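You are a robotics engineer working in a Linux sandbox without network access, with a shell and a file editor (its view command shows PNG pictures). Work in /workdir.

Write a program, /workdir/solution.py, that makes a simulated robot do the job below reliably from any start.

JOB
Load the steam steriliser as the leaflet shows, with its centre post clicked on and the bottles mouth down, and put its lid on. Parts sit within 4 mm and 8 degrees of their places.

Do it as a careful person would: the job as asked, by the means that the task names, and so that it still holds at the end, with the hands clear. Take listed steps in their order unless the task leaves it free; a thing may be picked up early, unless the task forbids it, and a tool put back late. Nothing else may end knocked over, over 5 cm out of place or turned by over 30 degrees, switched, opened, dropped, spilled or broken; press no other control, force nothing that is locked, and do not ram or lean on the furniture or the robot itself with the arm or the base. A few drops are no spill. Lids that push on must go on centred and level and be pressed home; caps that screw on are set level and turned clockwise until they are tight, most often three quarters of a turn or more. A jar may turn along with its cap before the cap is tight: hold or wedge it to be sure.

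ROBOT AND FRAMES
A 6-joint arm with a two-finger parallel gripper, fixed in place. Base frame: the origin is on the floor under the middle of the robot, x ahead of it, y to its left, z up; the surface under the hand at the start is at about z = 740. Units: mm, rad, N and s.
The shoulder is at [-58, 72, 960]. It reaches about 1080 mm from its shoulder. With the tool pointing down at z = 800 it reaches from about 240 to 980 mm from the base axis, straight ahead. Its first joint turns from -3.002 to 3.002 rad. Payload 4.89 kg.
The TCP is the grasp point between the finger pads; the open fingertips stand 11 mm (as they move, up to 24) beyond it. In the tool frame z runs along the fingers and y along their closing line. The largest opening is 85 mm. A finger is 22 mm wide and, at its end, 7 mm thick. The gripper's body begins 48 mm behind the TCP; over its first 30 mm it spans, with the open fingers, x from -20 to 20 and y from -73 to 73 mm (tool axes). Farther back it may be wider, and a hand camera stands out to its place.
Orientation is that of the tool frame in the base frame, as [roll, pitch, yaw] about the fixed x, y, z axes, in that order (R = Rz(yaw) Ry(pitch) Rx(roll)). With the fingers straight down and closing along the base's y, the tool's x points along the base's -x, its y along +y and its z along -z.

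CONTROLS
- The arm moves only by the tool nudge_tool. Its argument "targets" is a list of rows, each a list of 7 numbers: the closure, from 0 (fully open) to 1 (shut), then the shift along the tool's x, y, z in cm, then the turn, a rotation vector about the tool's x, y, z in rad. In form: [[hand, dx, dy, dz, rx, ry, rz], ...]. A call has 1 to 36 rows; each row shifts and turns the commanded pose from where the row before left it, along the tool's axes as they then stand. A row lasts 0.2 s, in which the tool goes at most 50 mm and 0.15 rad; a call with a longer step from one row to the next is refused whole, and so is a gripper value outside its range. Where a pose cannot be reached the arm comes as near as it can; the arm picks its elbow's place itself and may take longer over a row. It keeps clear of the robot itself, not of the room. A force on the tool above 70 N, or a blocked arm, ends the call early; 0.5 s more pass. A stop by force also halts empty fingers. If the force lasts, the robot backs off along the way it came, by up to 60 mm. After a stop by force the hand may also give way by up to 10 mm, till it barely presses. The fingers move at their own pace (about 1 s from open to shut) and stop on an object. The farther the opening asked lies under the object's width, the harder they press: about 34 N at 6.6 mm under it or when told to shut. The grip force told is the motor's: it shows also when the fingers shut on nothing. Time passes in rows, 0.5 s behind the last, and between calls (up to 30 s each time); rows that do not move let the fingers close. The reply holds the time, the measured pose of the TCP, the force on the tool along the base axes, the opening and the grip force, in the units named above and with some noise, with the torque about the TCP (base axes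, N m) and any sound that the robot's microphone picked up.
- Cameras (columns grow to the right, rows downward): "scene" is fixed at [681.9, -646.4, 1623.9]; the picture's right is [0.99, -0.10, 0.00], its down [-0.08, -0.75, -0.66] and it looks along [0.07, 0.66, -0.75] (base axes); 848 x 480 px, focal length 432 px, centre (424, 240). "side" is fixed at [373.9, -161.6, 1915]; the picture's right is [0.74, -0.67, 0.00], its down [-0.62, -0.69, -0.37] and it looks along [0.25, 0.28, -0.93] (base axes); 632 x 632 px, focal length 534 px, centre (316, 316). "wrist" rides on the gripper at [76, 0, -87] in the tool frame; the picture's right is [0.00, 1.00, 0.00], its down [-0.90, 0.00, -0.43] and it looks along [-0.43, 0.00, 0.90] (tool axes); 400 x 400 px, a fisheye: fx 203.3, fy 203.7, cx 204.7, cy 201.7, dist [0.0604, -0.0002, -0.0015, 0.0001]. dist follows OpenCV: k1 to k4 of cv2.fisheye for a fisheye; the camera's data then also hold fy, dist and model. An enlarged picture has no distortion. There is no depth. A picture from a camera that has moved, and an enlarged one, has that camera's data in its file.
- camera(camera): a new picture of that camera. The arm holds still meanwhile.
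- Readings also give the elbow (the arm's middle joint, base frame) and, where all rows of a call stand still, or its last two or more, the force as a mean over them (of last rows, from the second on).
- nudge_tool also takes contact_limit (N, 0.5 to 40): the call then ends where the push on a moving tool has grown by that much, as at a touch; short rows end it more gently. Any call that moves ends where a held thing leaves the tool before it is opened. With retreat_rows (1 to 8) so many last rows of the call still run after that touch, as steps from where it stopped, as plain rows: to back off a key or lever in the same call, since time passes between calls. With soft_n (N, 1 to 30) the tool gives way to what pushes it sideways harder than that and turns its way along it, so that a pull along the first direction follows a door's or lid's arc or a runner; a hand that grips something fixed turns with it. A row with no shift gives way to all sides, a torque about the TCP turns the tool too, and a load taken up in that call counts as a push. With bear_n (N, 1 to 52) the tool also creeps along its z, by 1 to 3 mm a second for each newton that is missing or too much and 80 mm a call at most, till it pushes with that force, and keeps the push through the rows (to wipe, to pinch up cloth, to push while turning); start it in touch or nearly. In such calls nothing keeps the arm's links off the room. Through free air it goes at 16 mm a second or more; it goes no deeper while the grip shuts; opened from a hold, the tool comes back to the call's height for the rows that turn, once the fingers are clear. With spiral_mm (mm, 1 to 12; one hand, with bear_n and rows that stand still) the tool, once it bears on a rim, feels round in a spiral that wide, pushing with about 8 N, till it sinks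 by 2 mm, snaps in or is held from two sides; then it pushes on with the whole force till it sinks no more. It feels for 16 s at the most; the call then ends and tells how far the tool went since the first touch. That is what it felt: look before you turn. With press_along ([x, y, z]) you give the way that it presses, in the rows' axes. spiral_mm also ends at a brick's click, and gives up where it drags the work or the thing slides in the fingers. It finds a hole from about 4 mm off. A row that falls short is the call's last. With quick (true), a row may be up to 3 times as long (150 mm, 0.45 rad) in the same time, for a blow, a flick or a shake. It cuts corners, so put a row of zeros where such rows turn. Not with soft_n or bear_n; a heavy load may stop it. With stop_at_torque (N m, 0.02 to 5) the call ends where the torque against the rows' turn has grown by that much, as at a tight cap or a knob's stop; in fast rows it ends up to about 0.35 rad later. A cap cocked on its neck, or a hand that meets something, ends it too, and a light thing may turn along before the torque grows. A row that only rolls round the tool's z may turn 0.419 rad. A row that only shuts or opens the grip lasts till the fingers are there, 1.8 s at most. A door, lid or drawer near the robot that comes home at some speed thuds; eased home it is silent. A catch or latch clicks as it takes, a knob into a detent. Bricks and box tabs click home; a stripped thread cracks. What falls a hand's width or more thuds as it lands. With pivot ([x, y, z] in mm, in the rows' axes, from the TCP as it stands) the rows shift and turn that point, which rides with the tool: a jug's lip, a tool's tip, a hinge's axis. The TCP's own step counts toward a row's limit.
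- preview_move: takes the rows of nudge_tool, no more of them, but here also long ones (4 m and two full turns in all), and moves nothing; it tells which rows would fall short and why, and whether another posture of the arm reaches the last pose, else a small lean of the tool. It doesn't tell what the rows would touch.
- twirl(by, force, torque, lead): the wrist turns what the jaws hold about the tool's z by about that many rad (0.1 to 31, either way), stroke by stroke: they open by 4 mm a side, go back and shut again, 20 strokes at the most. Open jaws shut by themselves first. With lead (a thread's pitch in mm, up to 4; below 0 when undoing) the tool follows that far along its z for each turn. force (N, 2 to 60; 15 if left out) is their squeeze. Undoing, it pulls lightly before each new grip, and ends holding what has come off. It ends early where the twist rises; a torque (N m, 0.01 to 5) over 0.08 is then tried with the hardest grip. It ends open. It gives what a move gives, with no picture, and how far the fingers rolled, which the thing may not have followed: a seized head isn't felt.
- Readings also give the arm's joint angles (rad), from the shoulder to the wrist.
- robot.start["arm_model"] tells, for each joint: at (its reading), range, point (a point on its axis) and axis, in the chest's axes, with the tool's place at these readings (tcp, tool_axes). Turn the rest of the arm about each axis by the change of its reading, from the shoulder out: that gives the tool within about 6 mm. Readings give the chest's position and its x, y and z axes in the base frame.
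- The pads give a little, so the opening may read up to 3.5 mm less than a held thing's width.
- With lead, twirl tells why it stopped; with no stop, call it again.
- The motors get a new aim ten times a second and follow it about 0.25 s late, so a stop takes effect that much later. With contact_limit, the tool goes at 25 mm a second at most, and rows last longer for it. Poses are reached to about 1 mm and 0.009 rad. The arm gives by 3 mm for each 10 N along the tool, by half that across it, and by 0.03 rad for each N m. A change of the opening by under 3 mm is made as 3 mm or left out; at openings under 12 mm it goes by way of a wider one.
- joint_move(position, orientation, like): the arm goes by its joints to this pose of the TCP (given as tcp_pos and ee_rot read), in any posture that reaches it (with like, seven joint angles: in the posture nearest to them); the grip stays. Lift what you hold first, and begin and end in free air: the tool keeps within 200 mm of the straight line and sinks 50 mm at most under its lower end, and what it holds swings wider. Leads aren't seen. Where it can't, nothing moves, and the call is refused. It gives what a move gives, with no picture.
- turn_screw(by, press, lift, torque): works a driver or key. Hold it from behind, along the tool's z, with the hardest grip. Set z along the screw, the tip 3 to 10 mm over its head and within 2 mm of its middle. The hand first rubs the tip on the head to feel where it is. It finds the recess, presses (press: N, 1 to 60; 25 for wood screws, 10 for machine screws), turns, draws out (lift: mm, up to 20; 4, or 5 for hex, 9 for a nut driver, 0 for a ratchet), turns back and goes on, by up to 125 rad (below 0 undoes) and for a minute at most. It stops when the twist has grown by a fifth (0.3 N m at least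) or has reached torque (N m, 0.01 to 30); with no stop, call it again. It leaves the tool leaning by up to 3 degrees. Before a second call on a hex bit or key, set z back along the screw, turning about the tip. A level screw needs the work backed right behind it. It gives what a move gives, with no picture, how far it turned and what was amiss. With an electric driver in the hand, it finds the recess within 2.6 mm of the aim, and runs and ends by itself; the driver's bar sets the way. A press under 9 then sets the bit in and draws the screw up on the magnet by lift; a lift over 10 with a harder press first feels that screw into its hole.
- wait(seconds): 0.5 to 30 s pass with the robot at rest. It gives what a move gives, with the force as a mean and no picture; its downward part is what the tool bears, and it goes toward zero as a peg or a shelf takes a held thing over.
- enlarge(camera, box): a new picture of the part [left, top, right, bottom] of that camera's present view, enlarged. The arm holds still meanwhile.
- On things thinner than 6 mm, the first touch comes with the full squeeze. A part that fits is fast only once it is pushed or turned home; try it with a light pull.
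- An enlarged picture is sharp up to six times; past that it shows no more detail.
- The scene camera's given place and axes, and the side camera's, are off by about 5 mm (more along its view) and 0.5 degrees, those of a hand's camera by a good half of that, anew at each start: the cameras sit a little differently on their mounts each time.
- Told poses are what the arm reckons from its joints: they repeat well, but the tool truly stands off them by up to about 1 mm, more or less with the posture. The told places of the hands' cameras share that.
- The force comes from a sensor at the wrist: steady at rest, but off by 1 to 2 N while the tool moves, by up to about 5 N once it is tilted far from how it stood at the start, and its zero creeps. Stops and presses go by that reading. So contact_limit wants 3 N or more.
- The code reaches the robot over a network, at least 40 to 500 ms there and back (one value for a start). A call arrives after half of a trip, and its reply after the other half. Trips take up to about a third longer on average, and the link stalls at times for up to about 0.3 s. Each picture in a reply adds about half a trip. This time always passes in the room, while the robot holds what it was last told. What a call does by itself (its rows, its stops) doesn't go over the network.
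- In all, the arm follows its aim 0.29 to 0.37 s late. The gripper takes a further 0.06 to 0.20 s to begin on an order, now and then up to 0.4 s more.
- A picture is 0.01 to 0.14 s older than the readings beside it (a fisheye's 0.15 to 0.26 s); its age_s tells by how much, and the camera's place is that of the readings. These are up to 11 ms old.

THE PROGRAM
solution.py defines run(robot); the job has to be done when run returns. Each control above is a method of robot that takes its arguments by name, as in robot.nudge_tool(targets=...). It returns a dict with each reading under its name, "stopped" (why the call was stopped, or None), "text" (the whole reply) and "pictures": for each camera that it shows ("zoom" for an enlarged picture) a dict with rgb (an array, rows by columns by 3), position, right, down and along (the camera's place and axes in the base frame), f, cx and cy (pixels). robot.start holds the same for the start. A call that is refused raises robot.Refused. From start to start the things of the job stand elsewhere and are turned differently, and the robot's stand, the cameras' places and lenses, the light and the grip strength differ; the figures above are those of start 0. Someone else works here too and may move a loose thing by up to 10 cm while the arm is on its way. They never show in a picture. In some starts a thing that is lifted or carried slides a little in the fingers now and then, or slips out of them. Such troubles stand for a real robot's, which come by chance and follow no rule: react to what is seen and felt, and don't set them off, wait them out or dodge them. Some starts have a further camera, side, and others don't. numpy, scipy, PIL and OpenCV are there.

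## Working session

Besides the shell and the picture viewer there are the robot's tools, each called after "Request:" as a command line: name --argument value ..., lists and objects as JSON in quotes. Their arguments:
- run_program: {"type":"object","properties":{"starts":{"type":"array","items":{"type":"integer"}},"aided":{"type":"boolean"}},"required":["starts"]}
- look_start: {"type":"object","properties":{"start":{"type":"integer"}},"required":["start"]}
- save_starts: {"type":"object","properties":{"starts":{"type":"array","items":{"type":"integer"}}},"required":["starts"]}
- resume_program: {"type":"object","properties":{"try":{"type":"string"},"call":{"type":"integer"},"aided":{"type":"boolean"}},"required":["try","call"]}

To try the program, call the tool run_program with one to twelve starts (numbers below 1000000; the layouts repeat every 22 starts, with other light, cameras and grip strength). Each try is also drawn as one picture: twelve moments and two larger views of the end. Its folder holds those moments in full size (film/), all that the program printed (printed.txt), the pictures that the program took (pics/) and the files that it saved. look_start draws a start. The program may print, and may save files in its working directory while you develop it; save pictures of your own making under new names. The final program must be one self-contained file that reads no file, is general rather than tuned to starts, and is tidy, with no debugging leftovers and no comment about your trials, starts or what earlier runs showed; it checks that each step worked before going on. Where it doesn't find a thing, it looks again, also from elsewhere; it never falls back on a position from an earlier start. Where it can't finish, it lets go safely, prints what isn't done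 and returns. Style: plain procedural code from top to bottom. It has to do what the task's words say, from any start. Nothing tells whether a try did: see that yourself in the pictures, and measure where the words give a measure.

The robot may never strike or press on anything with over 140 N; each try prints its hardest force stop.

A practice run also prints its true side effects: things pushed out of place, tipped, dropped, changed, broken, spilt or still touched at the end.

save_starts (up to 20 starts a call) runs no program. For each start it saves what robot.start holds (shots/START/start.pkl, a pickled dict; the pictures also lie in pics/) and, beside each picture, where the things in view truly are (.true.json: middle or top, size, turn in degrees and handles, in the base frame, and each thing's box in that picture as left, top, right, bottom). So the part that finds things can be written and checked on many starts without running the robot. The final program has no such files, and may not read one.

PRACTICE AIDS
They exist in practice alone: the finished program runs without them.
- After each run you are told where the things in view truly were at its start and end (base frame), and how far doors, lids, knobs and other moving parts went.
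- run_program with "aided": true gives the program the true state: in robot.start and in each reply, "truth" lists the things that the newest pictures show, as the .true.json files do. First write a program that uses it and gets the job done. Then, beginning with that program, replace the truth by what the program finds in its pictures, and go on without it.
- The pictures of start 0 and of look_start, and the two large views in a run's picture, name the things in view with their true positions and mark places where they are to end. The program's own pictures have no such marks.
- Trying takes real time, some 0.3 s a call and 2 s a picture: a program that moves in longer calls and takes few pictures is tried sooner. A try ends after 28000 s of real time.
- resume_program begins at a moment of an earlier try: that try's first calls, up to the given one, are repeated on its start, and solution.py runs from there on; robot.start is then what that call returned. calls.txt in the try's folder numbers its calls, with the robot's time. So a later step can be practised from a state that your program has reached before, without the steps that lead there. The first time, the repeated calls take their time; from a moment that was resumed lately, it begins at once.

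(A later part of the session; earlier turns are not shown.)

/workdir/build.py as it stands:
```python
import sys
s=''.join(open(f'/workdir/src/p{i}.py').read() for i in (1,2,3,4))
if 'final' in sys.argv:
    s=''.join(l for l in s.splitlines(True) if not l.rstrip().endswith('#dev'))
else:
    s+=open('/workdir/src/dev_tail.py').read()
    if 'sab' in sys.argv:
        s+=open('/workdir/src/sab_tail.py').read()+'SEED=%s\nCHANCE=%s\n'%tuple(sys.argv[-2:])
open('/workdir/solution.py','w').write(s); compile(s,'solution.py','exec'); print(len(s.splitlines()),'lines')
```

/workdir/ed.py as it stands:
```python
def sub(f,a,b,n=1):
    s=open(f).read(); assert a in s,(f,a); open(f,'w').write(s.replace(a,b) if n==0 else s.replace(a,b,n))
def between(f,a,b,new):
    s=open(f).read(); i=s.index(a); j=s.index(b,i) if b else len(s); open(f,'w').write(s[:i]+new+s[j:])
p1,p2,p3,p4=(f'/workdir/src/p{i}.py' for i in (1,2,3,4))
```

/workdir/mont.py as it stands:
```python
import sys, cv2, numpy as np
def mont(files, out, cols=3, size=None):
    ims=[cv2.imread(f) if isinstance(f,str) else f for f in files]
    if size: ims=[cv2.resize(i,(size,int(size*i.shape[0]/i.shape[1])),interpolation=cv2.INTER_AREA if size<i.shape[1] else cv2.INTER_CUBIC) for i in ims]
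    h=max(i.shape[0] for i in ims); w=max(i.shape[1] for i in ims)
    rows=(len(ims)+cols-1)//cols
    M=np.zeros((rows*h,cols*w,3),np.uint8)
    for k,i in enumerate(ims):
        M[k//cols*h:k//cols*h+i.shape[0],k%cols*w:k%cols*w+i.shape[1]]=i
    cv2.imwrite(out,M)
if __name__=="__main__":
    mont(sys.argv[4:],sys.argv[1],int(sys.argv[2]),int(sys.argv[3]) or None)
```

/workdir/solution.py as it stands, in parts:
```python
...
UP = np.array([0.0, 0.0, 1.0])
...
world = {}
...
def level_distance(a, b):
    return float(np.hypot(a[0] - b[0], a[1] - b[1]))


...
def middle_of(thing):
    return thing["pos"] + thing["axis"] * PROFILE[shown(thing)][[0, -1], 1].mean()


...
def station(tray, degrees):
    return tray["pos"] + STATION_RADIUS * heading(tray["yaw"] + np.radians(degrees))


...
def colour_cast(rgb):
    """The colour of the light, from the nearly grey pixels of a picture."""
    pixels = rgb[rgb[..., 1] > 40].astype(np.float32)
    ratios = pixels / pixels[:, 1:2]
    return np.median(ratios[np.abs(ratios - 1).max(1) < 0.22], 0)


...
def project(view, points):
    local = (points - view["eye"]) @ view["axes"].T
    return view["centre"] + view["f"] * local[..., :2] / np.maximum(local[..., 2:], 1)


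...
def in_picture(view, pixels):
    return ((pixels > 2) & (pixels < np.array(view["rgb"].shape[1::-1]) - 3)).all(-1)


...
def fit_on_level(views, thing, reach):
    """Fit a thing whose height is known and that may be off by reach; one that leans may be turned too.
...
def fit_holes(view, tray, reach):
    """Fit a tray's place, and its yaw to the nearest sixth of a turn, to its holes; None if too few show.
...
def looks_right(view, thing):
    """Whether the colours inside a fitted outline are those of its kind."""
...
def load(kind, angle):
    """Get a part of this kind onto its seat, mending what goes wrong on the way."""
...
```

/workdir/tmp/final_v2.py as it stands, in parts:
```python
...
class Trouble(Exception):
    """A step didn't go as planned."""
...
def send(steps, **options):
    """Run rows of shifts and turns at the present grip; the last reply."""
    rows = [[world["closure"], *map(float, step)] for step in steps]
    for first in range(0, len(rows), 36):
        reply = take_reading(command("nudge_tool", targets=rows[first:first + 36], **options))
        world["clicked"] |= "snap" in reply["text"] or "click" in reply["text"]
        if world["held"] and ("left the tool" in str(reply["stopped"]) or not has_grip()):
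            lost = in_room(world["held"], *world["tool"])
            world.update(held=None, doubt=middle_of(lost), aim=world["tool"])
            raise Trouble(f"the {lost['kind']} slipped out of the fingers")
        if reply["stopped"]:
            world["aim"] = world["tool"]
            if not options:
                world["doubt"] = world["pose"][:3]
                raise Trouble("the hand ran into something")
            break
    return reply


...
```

View /workdir/tmp/m.png

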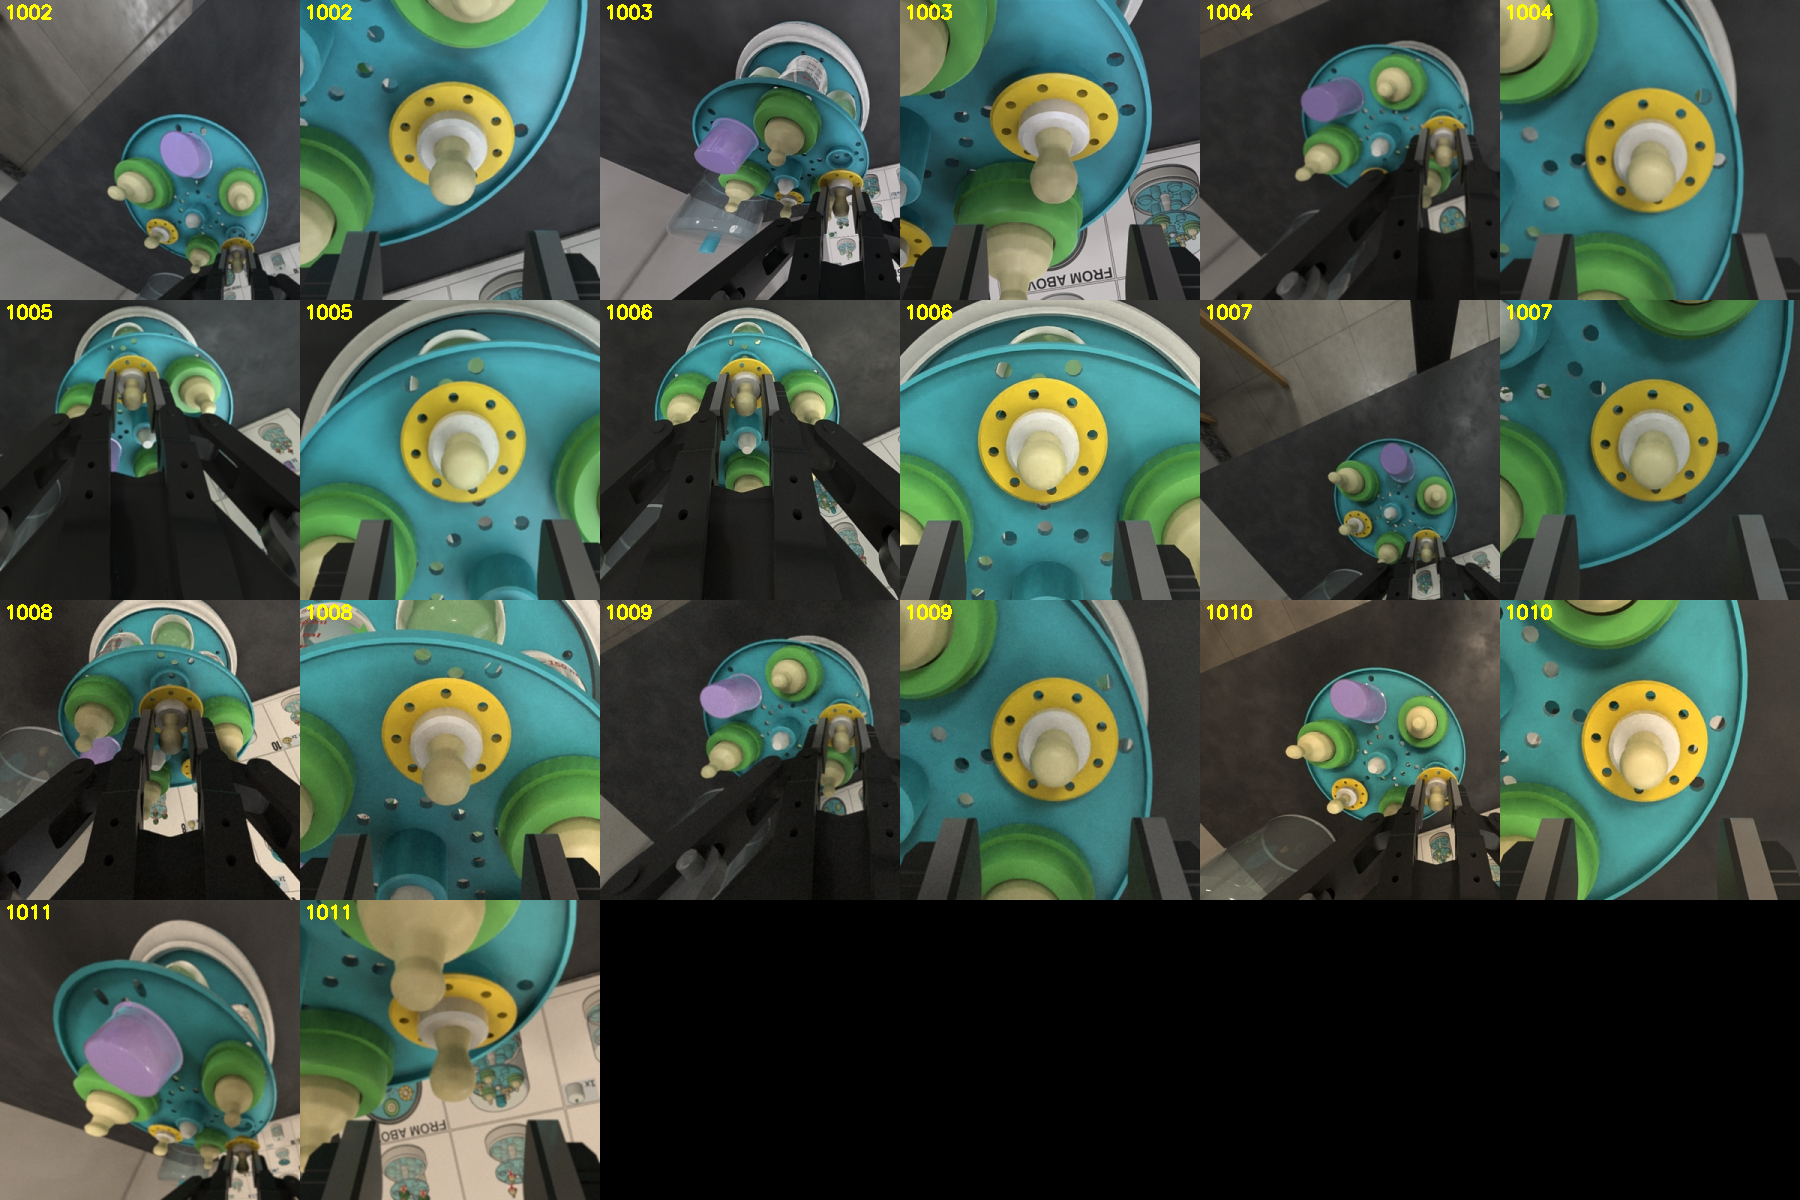

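```bash
cd /workdir; cat > meas.py <<'EOF'
# cup and soothers against the deck's holes in the same picture; deck prior given on the command line
import sys,glob,json,cv2; sys.path.insert(0,'/workdir')
from solution import *
from PIL import Image
def load_view(f,cast):
    p=json.load(open(f[:-3]+'json')); rgb=np.array(Image.open(f).convert('RGB'))
    ax=Rotation.from_matrix([p['right'],p['down'],p['along']]).as_matrix()
    return {'rgb':cv2.GaussianBlur(rgb/cast,(0,0),0.7),'eye':np.array(p['position']),'axes':ax,'f':p['f'],'centre':np.array([p['cx'],p['cy']]),'hidden':np.zeros(rgb.shape[:2],np.uint8)}
world['mount error']=np.ones(6)
for a in sys.argv[2:]:
    s,x,y,yaw=a.split(','); d='runs/%s_start%s'%(sys.argv[1],s)
    cast=colour_cast(np.array(Image.open(d+'/pics/000_wrist.png').convert('RGB')))
    deck={'kind':'deck','pos':np.array([float(x),float(y),906.]),'axis':UP,'yaw':np.radians(float(yaw))}
    best={}
    for f in sorted(glob.glob(d+'/pics/*_zoom.png'))[-22:-2]:
        v=load_view(f,cast)
        if not in_picture(v,project(v,deck['pos']+[0,0,4])) and not any(in_picture(v,project(v,station(deck,k))) for k in (30,150,270)): continue
        if v['eye'][2]<960: continue
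        t=fit_holes(v,deck,8)
        if not t: continue
        for ang in (30,150,270):
            seat=station(t,ang)+4*UP
            for kind in ('cup','soother'):
                th={'kind':kind,'pos':seat,'axis':UP}
                if not in_picture(v,project(v,middle_of(th))): continue
                r=fit_on_level([v],th,6)
                if r['support']>0.75 and r['seen']>0.8 and looks_right(v,r):
                    best[ang]=(kind,round(level_distance(r['pos'],seat),1),round(float(r['support']),2))
    print(s,best,flush=True)
EOF
python3 meas.py 025 1002,579,147,-74 1003,694,228,-20 1004,512,143,-21 1005,595,170,62 1006,588,154,48 1007,624,239,-73 1008,785,205,35 1009,666,169,-21 1010,717,271,-50 1011,610,118,-65
awk '{printf "%s:%s%s ", $1,$2,($4=="enlarge"?"*":"")}' runs/025_start1004/calls.txt | tr ' ' '\n' | grep '\*' | tr '\n' ' '
```

```text
1002 {270: ('cup', 2.3, 0.84), 30: ('soother', 1.4, 0.9)}
1003 {}
1004 {270: ('cup', 0.7, 0.81)}
1005 {270: ('cup', 1.2, 0.96)}
1006 {270: ('cup', 0.3, 0.98), 30: ('soother', 0.6, 1.0), 150: ('soother', 0.7, 1.0)}
1007 {270: ('cup', 1.8, 0.94), 30: ('soother', 1.0, 0.99), 150: ('soother', 0.4, 1.0)}
1008 {270: ('cup', 2.1, 0.85), 150: ('soother', 0.7, 1.0)}
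1009 {270: ('cup', 0.9, 0.9)}
1010 {270: ('cup', 1.9, 0.86), 30: ('soother', 0.9, 0.93)}
1011 {270: ('cup', 3.1, 0.88)}
3:6.0* 5:11.6* 7:17.1* 9:21.5* 11:26.8* 13:32.0* 15:37.1* 17:41.6* 19:46.8* 21:52.2* 23:57.4* 25:62.9* 28:95.3* 30:101.3* 32:109.6* 35:125.8* 37:132.6* 39:140.2* 41:148.9* 43:156.3* 46:166.6* 57:199.9* 60:209.6* 68:234.0* 81:268.6* 89:294.7* 94:306.0* 97:317.4* 105:347.4* 110:358.1* 114:372.2* 117:384.3* 120:398.4* 124:413.1* 132:437.4* 137:448.6* 140:458.6* 142:466.6* 145:480.6* 149:496.6* 157:522.7* 162:535.9* 165:543.6* 172:566.5* 177:580.2* 180:589.0* 187:611.1* 192:624.5* 195:633.8* 206:668.1* 209:676.5* 216:698.5* 221:709.5* 224:717.5* 226:724.7* 229:738.9* 232:750.6* 239:770.8* 244:782.0* 247:792.5* 249:797.5* 252:811.4* 255:822.9* 263:848.6* 266:865.2* 269:881.8* 273:896.3* 280:917.6* 285:928.8* 288:937.8* 291:948.5* 294:962.8* 298:976.6* 306:1002.6* 311:1016.7* 314:1027.8* 322:1053.5* 327:1067.4* 330:1076.2* 337:1096.7* 342:1110.5* 345:1122.2* 353:1148.5* 358:1159.9* 361:1169.0* 368:1189.3* 373:1200.4* 376:1208.9* 383:1230.0* 388:1241.2* 391:1251.3* 411:1312.9* 
```

```bash
cd /workdir; sed -n 252,274p runs/025_start1004/calls.txt | tr '\n' ';'; python3 - <<'EOF'
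import glob,json,cv2
from mont import mont
d='runs/025_start1004'
z=sorted(glob.glob(d+'/pics/*_zoom.png'))
calls=[int(l.split()[0]) for l in open(d+'/calls.txt') if 'enlarge' in l]
ims=[]
for c,f in zip(calls,z):
    if 244<=c<=285:
        im=cv2.resize(cv2.imread(f),(360,360)); cv2.putText(im,str(c),(4,18),0,0.6,(0,255,255),2); ims.append(im)
        p=json.load(open(f[:-3]+'json')); print(c,p['position'],p['along'])
mont(ims,'tmp/m.png',4)
EOF
```

```text
252 811.4 s enlarge;253 815.0 s nudge_tool;254 822.5 s nudge_tool;255 822.9 s enlarge;256 825.1 s nudge_tool;257 829.9 s nudge_tool;258 831.6 s nudge_tool;259 834.1 s nudge_tool;260 837.2 s nudge_tool;261 846.0 s nudge_tool;262 848.1 s nudge_tool;263 848.6 s enlarge;264 857.8 s nudge_tool;265 864.8 s nudge_tool;266 865.2 s enlarge;267 874.4 s nudge_tool;268 881.4 s nudge_tool;269 881.8 s enlarge;270 885.0 s nudge_tool;271 893.8 s nudge_tool;272 895.9 s nudge_tool;273 896.3 s enlarge;274 898.5 s nudge_tool;244 [378.0, 109.4, 1113.4] [0.4051, 0.1371, -0.9039]
247 [443.2, -48.0, 1264.0] [0.0265, 0.6038, -0.7967]
249 [547.5, -20.4, 1264.5] [-0.3185, 0.5088, -0.7998]
252 [432.7, 315.4, 1265.4] [0.0656, -0.5953, -0.8007]
255 [278.1, 65.8, 930.6] [0.28, 0.0847, -0.9563]
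263 [423.3, 237.3, 1080.4] [-0.3054, -0.5159, -0.8004]
266 [474.1, -30.0, 1080.0] [-0.4738, 0.3665, -0.8007]
269 [423.7, 236.7, 1079.8] [-0.3057, -0.517, -0.7996]
273 [278.8, 66.3, 930.6] [0.2754, 0.0834, -0.9577]
280 [488.4, 82.6, 1086.1] [0.2836, 0.0588, -0.9571]
285 [498.2, 86.0, 1122.7] [0.283, 0.0564, -0.9574]
```

View /workdir/tmp/m.png

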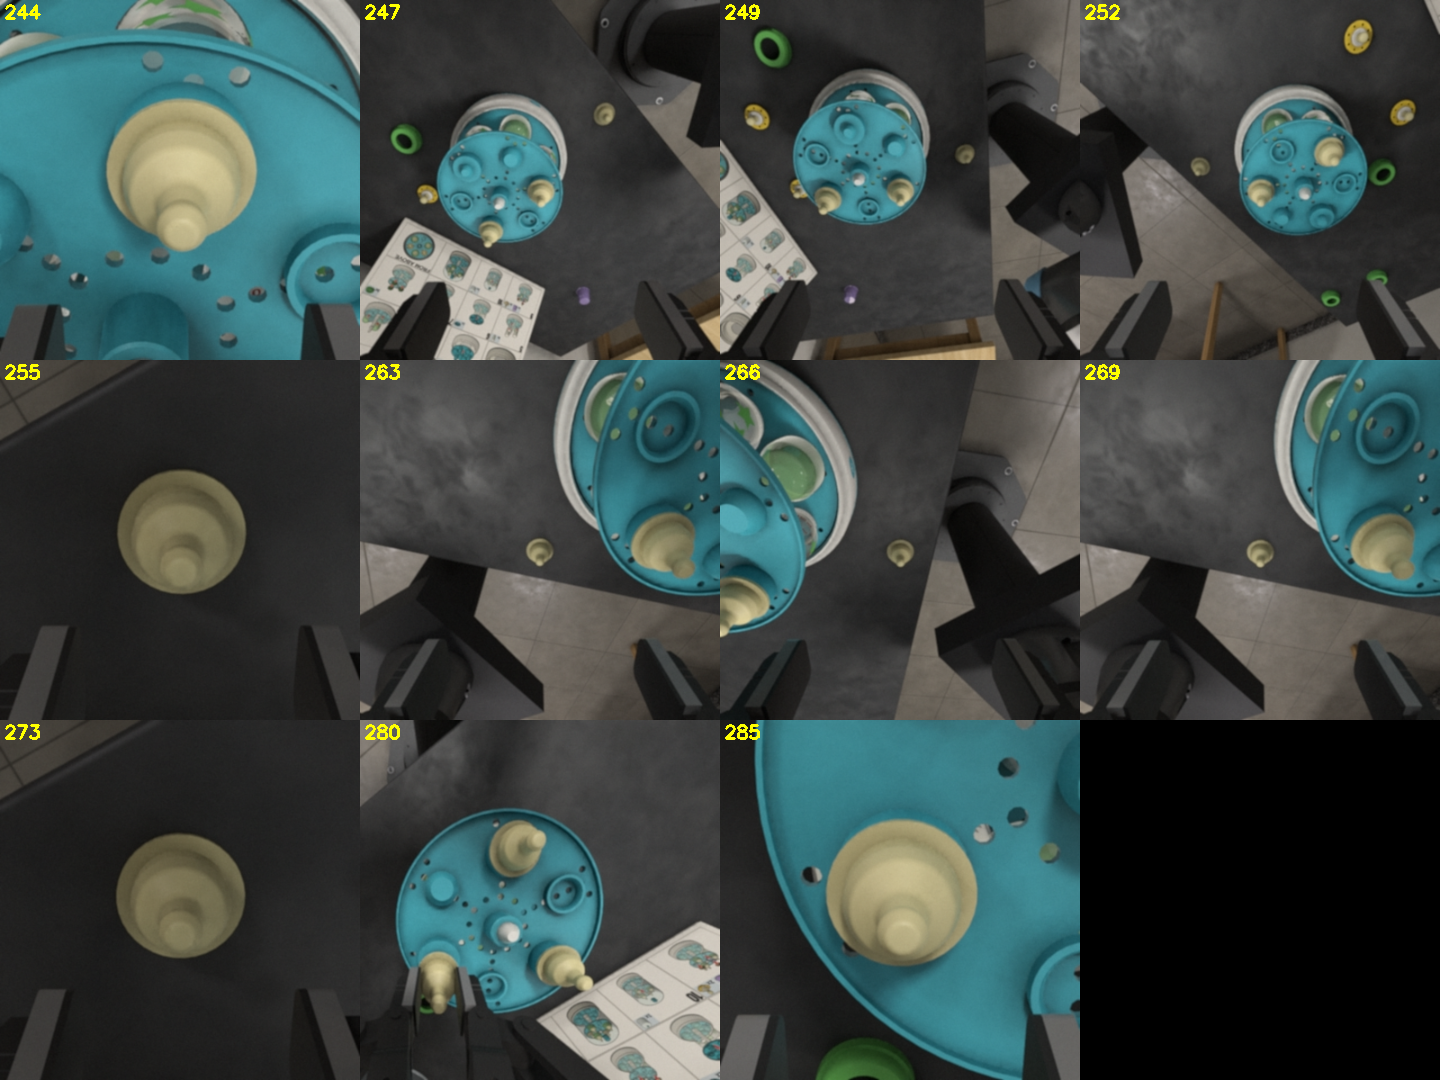

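```bash
cd /workdir; cat > solution.py <<'EOF'
def run(robot):
    print(robot.start["text"], robot.start.get("stopped"))
EOF
```

```text
(no output)
```

Request:
resume_program --try "025_start1004" --call 259

```text
start 1004: the program ran to its end; ended at 834 s after 0 calls; force stops 0; side effects: st teat0 is still touched; picture: runs/026_start1004/film.png
truly, at the start (base frame, mm): steriliser base middle [511.0, 143.0, 772.0], turned -48.0 degrees; bottle rack middle [192.0, 323.0, 763.0], turned 134.0 degrees; teat deck middle [635.0, -103.0, 756.0], turned -46.0 degrees; steriliser lid middle [1003.0, 73.0, 845.0], turned -1.0 degrees; washed bottle middle [444.0, 322.0, 793.0], turned 97.0 degrees; washed cover middle [221.0, 662.0, 764.0], turned -97.0 degrees; washed teat middle [330.0, 79.0, 758.0], turned -63.0 degrees; washed ring middle [709.0, -307.0, 750.0], turned 49.0 degrees; washed bottle middle [387.0, 399.0, 793.0], turned 160.0 degrees; washed cover middle [454.0, 696.0, 764.0], turned 69.0 degrees; washed teat middle [377.0, 21.0, 758.0], turned 28.0 degrees; washed ring middle [818.0, -208.0, 750.0], turned -177.0 degrees; washed bottle middle [410.0, 544.0, 793.0], turned -125.0 degrees; washed cover middle [279.0, 202.0, 764.0], turned 143.0 degrees; washed teat middle [427.0, -26.0, 758.0], turned -66.0 degrees; washed ring middle [709.0, 107.0, 750.0], turned 106.0 degrees
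truly, at the end (base frame, mm): steriliser base middle [511.0, 143.0, 772.0], turned -48.0 degrees; bottle rack middle [512.0, 144.0, 813.0], turned 99.0 degrees; teat deck middle [512.0, 143.0, 922.0], turned -21.0 degrees; steriliser lid middle [1003.0, 73.0, 845.0], turned -1.0 degrees; washed bottle middle [549.0, 96.0, 847.0], turned 53.0 degrees; washed cover middle [474.0, 192.0, 818.0], turned 137.0 degrees; washed teat middle [330.0, 80.0, 758.0], turned -60.0 degrees; washed ring middle [709.0, -307.0, 750.0], turned 49.0 degrees; washed bottle middle [533.0, 200.0, 847.0], turned 133.0 degrees; washed cover middle [492.0, 86.0, 818.0], turned 73.0 degrees; washed teat middle [451.0, 134.0, 944.0], turned 41.0 degrees; washed ring middle [818.0, -208.0, 750.0], turned -177.0 degrees; washed bottle middle [451.0, 134.0, 847.0], turned -163.0 degrees; washed cover middle [572.0, 155.0, 818.0], turned 164.0 degrees; washed teat middle [534.0, 201.0, 944.0], turned -40.0 degrees; washed ring middle [709.0, 107.0, 750.0], turned 106.0 degrees
t: 834.1
tcp_pos: [330.8, 80.6, 769.3]
ee_rot: [3.14, -0.15, -2.852]
force: [-0.5, 1.0, 5.4]
mean force: [0.49, 0.41, 1.43]
moment: [0.07, 0.19, -0.09]
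finger_gap: 23.9
finger_force: 15.9
joint angles: [-0.145, 0.089, 0.0, 2.653, 2.604, 1.634, -0.431]
elbow: [97.9, 2.0, 1383.0]
joints allow a turn about the tool's z of: [3.491, -2.618]
chest position: [-0.0, 0.0, 959.8]
chest axes: [[1.0, 0.0, 0.0], [0.0, 1.0, 0.0], [0.0, 0.0, 1.0]]
stopped in row 5: the held thing left the tool; the commanded pose is now the measured one stopped in row 5: the held thing left the tool; the commanded pose is now the measured one
```

```bash
cd /workdir; cp tmp/final_v2.py solution.py
```

```text
(no output)
```

```bash
cd /workdir; cat > seq.py <<'EOF'
import glob,json,cv2,sys
from mont import mont
d=sys.argv[1]; t0,t1=map(float,sys.argv[2:4]); S=int(sys.argv[4]) if len(sys.argv)>4 else 260
z=sorted(glob.glob(d+'/pics/*_zoom.png'))
calls=[(int(l.split()[0]),float(l.split()[1])) for l in open(d+'/calls.txt') if 'enlarge' in l]
ims=[]
for (c,t),f in zip(calls,z):
    if t0<=t<=t1:
        im=cv2.resize(cv2.imread(f),(S,S),interpolation=cv2.INTER_AREA); cv2.putText(im,'%d %ds'%(c,t),(4,18),0,0.6,(0,255,255),2); ims.append(im)
mont(ims,'tmp/m.png',1560//S); print(len(ims))
EOF
mv seq.py sq.py; awk '$4=="enlarge"{printf "%s(%d) ", $1,$2}' runs/025_start1006/calls.txt; python3 sq.py runs/025_start1006 400 660
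```

```text
3(5) 5(9) 7(14) 9(18) 11(22) 13(27) 15(31) 17(35) 19(39) 21(44) 23(48) 25(53) 27(77) 29(82) 31(86) 33(90) 35(95) 37(99) 39(102) 41(107) 43(112) 45(117) 48(159) 50(164) 52(172) 55(187) 57(193) 59(200) 61(206) 63(213) 66(222) 77(250) 80(260) 88(282) 101(311) 109(335) 114(345) 118(358) 125(379) 130(389) 133(397) 141(421) 146(431) 149(440) 156(459) 161(470) 164(478) 172(501) 177(513) 180(522) 183(528) 185(536) 188(549) 191(583) 203(620) 206(628) 208(632) 211(645) 214(657) 222(679) 227(690) 230(698) 241(728) 244(735) 251(753) 256(763) 259(769) 261(777) 264(790) 268(803) 275(821) 280(830) 283(837) 285(845) 288(858) 292(873) 299(892) 304(901) 307(909) 309(916) 312(929) 315(940) 323(962) 328(975) 331(986) 339(1009) 344(1021) 347(1029) 354(1047) 359(1059) 362(1069) 370(1093) 375(1103) 378(1110) 385(1130) 390(1139) 393(1147) 400(1166) 405(1176) 408(1185) 435(1251) 18
```

View /workdir/tmp/m.png

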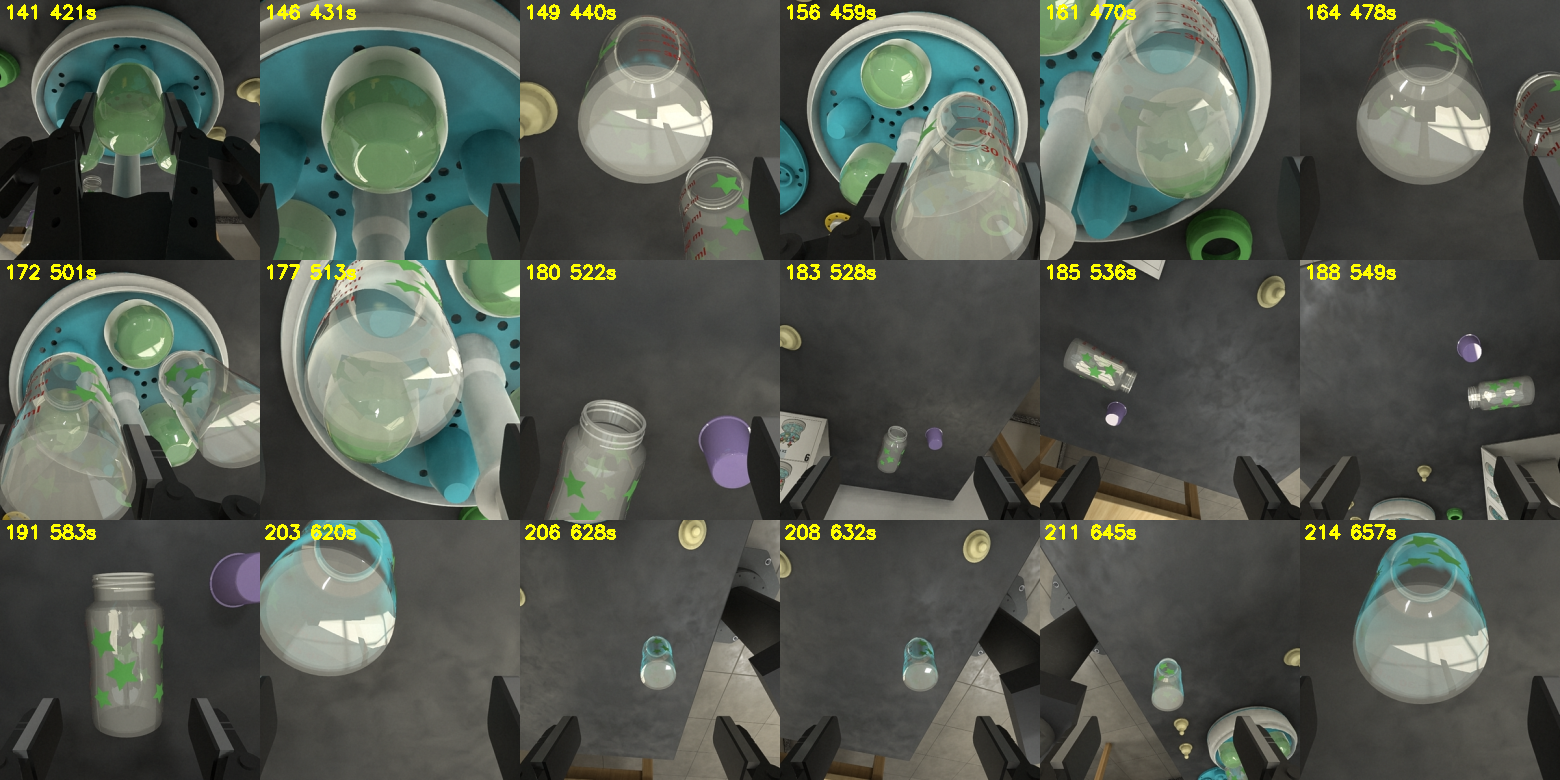

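```bash
cd /workdir; sed -n 161,181p runs/025_start1006/calls.txt | tr '\n' ';'; echo; ls runs/025_start1006/film; cat > tmp/a.py <<'EOF'
import glob,json,sys,numpy as np
from scipy.spatial.transform import Rotation as R
d='runs/025_start1006'
z=sorted(glob.glob(d+'/pics/*_zoom.png'))
calls=[int(l.split()[0]) for l in open(d+'/calls.txt') if 'enlarge' in l]
np.set_printoptions(suppress=True,precision=2)
for c,f in zip(calls,z):
    if c in (149,164,172,180,191):
        p=json.load(open(f[:-3]+'json')); print(c,f[-12:],p['position'],p['right'],p['along'])
EOF
python3 tmp/a.py
```

```text
161 470.5 s enlarge;162 472.6 s nudge_tool;163 478.1 s nudge_tool;164 478.3 s enlarge;165 479.9 s nudge_tool;166 484.5 s nudge_tool;167 485.9 s nudge_tool;168 488.0 s nudge_tool;169 490.2 s nudge_tool;170 498.9 s nudge_tool;171 501.2 s nudge_tool;172 501.3 s enlarge;173 502.9 s nudge_tool;174 507.9 s nudge_tool;175 510.0 s nudge_tool;176 513.0 s nudge_tool;177 513.1 s enlarge;178 515.0 s nudge_tool;179 522.1 s nudge_tool;180 522.2 s enlarge;181 524.4 s nudge_tool;
00_0s.png
01_27s.png
02_95s.png
03_165s.png
04_222s.png
05_281s.png
06_403s.png
07_508s.png
08_641s.png
09_802s.png
10_1103s.png
11_1254s.png
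149 177_zoom.png [382.7, 352.4, 983.9] [-0.7398, 0.6728, -0.0012] [0.29, 0.3171, -0.903]
164 194_zoom.png [437.0, 446.7, 982.1] [-0.9188, 0.3948, -0.003] [0.1701, 0.3888, -0.9055]
172 202_zoom.png [503.4, 61.7, 1035.8] [-0.4315, 0.9021, 0.0015] [0.3879, 0.187, -0.9025]
180 211_zoom.png [367.7, 513.8, 983.3] [-0.8589, 0.5122, -0.0016] [0.2221, 0.3698, -0.9022]
191 224_zoom.png [470.8, 638.6, 937.5] [-0.66, 0.7513, -0.001] [0.2148, 0.1874, -0.9585]
```

```bash
cd /workdir; python3 - <<'EOF'
import cv2
from mont import mont
d='runs/025_start1006/film/'
ims=[cv2.imread(d+f) for f in ('06_403s.png','07_508s.png')]
print(ims[0].shape)
mont([cv2.resize(i[40:300,220:560],None,fx=2.3,fy=2.3,interpolation=cv2.INTER_CUBIC) for i in ims],'tmp/m.png',2)
EOF
```

```text
(400, 640, 3)
```

View /workdir/tmp/m.png

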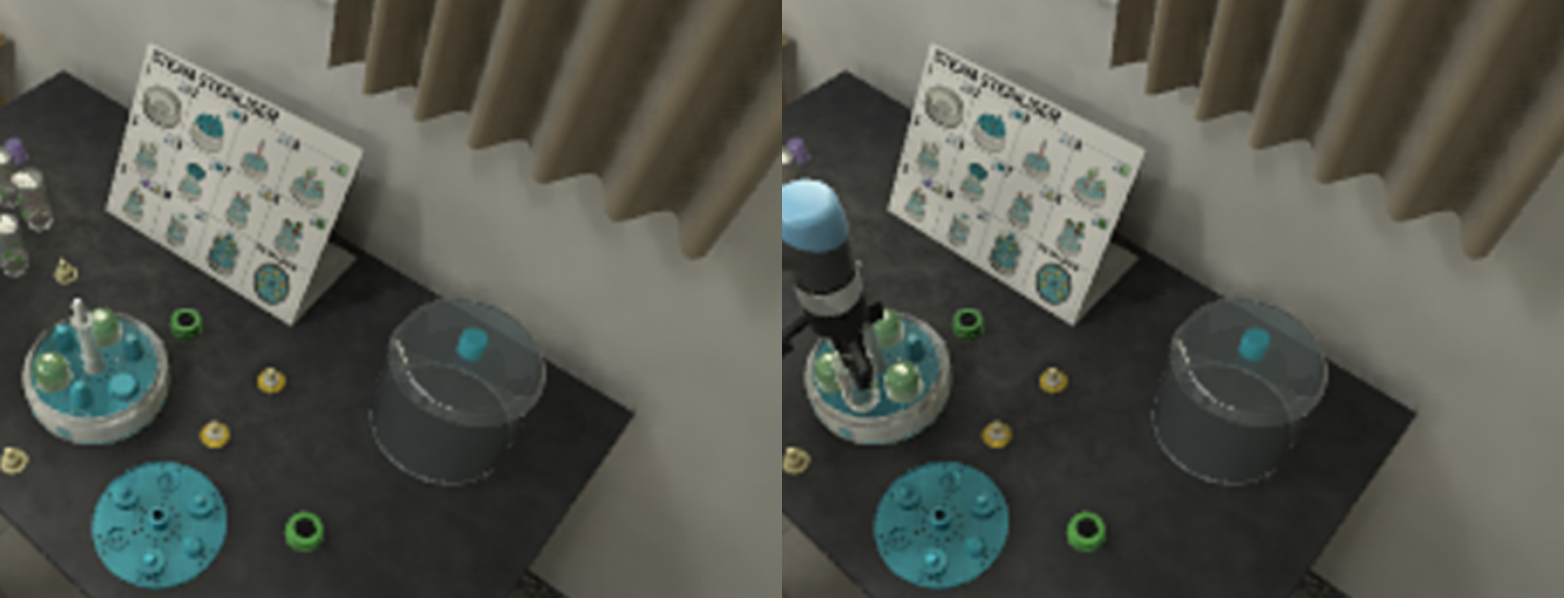

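```bash
cd /workdir; python3 - <<'EOF'
import cv2
from mont import mont
d='runs/025_start1006/film/'
ims=[cv2.imread(d+f) for f in ('06_403s.png','07_508s.png')]
mont([cv2.resize(i[70:190,160:300],None,fx=4,fy=4,interpolation=cv2.INTER_CUBIC) for i in ims],'tmp/m.png',2)
EOF
```

```text
(no output)
```

View /workdir/tmp/m.png

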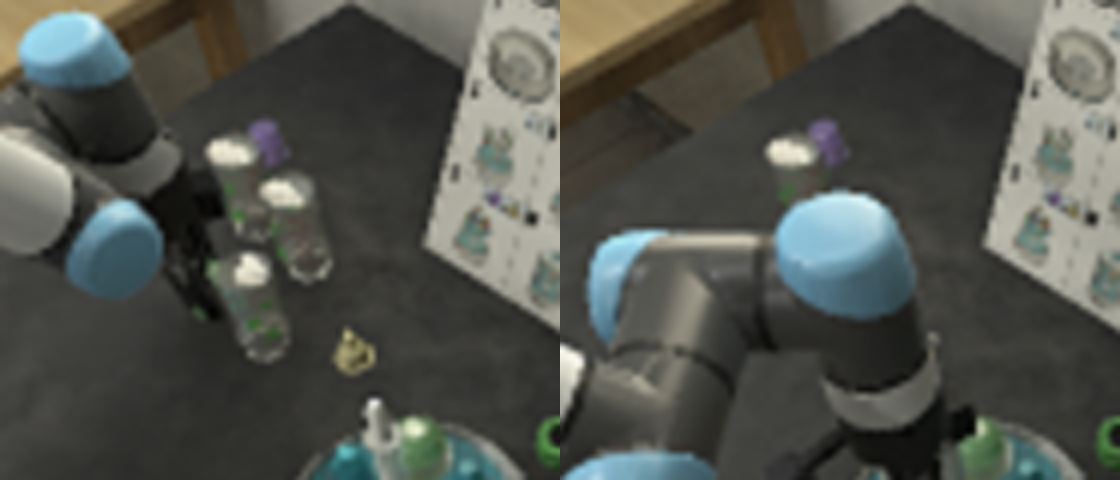

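```bash
cd /workdir; python3 - <<'EOF'
import pickle,glob,json,collections,numpy as np
C=collections.Counter()
for f in sorted(glob.glob('shots/*/start.pkl')):
    s=pickle.load(open(f,'rb'))
    t=json.load(open(glob.glob(f[:-9]+'pics/*scene.true.json')[0])); t=t['things'] if isinstance(t,dict) else t
    z=[x['centre'][2] for x in t if x['name'].endswith('base')]
    C[(tuple(np.round(s['chest position'])),tuple(np.round(s['arm_model']['point'][0])),tuple(z))]+=1
print(C)
from ed import *
sub(p2,'''                world["doubt"] = world["pose"][:3]
                raise Trouble("the hand ran into something")
            break''','''                world["doubt"] = world["pose"][:3]
                raise Trouble(reply["stopped"])
            break''')
EOF
python3 build.py final; python3 tmp/lint.py; diff tmp/final_v2.py solution.py; cp solution.py tmp/final_v3.py
```

```text
Counter({((np.float64(0.0), np.float64(0.0), np.float64(960.0)), (np.float64(60.0), np.float64(0.0), np.float64(0.0)), (772.0,)): 22})
1810 lines
unused top {'run'}
419c419
<                 raise Trouble("the hand ran into something")
---
>                 raise Trouble(reply["stopped"])
```

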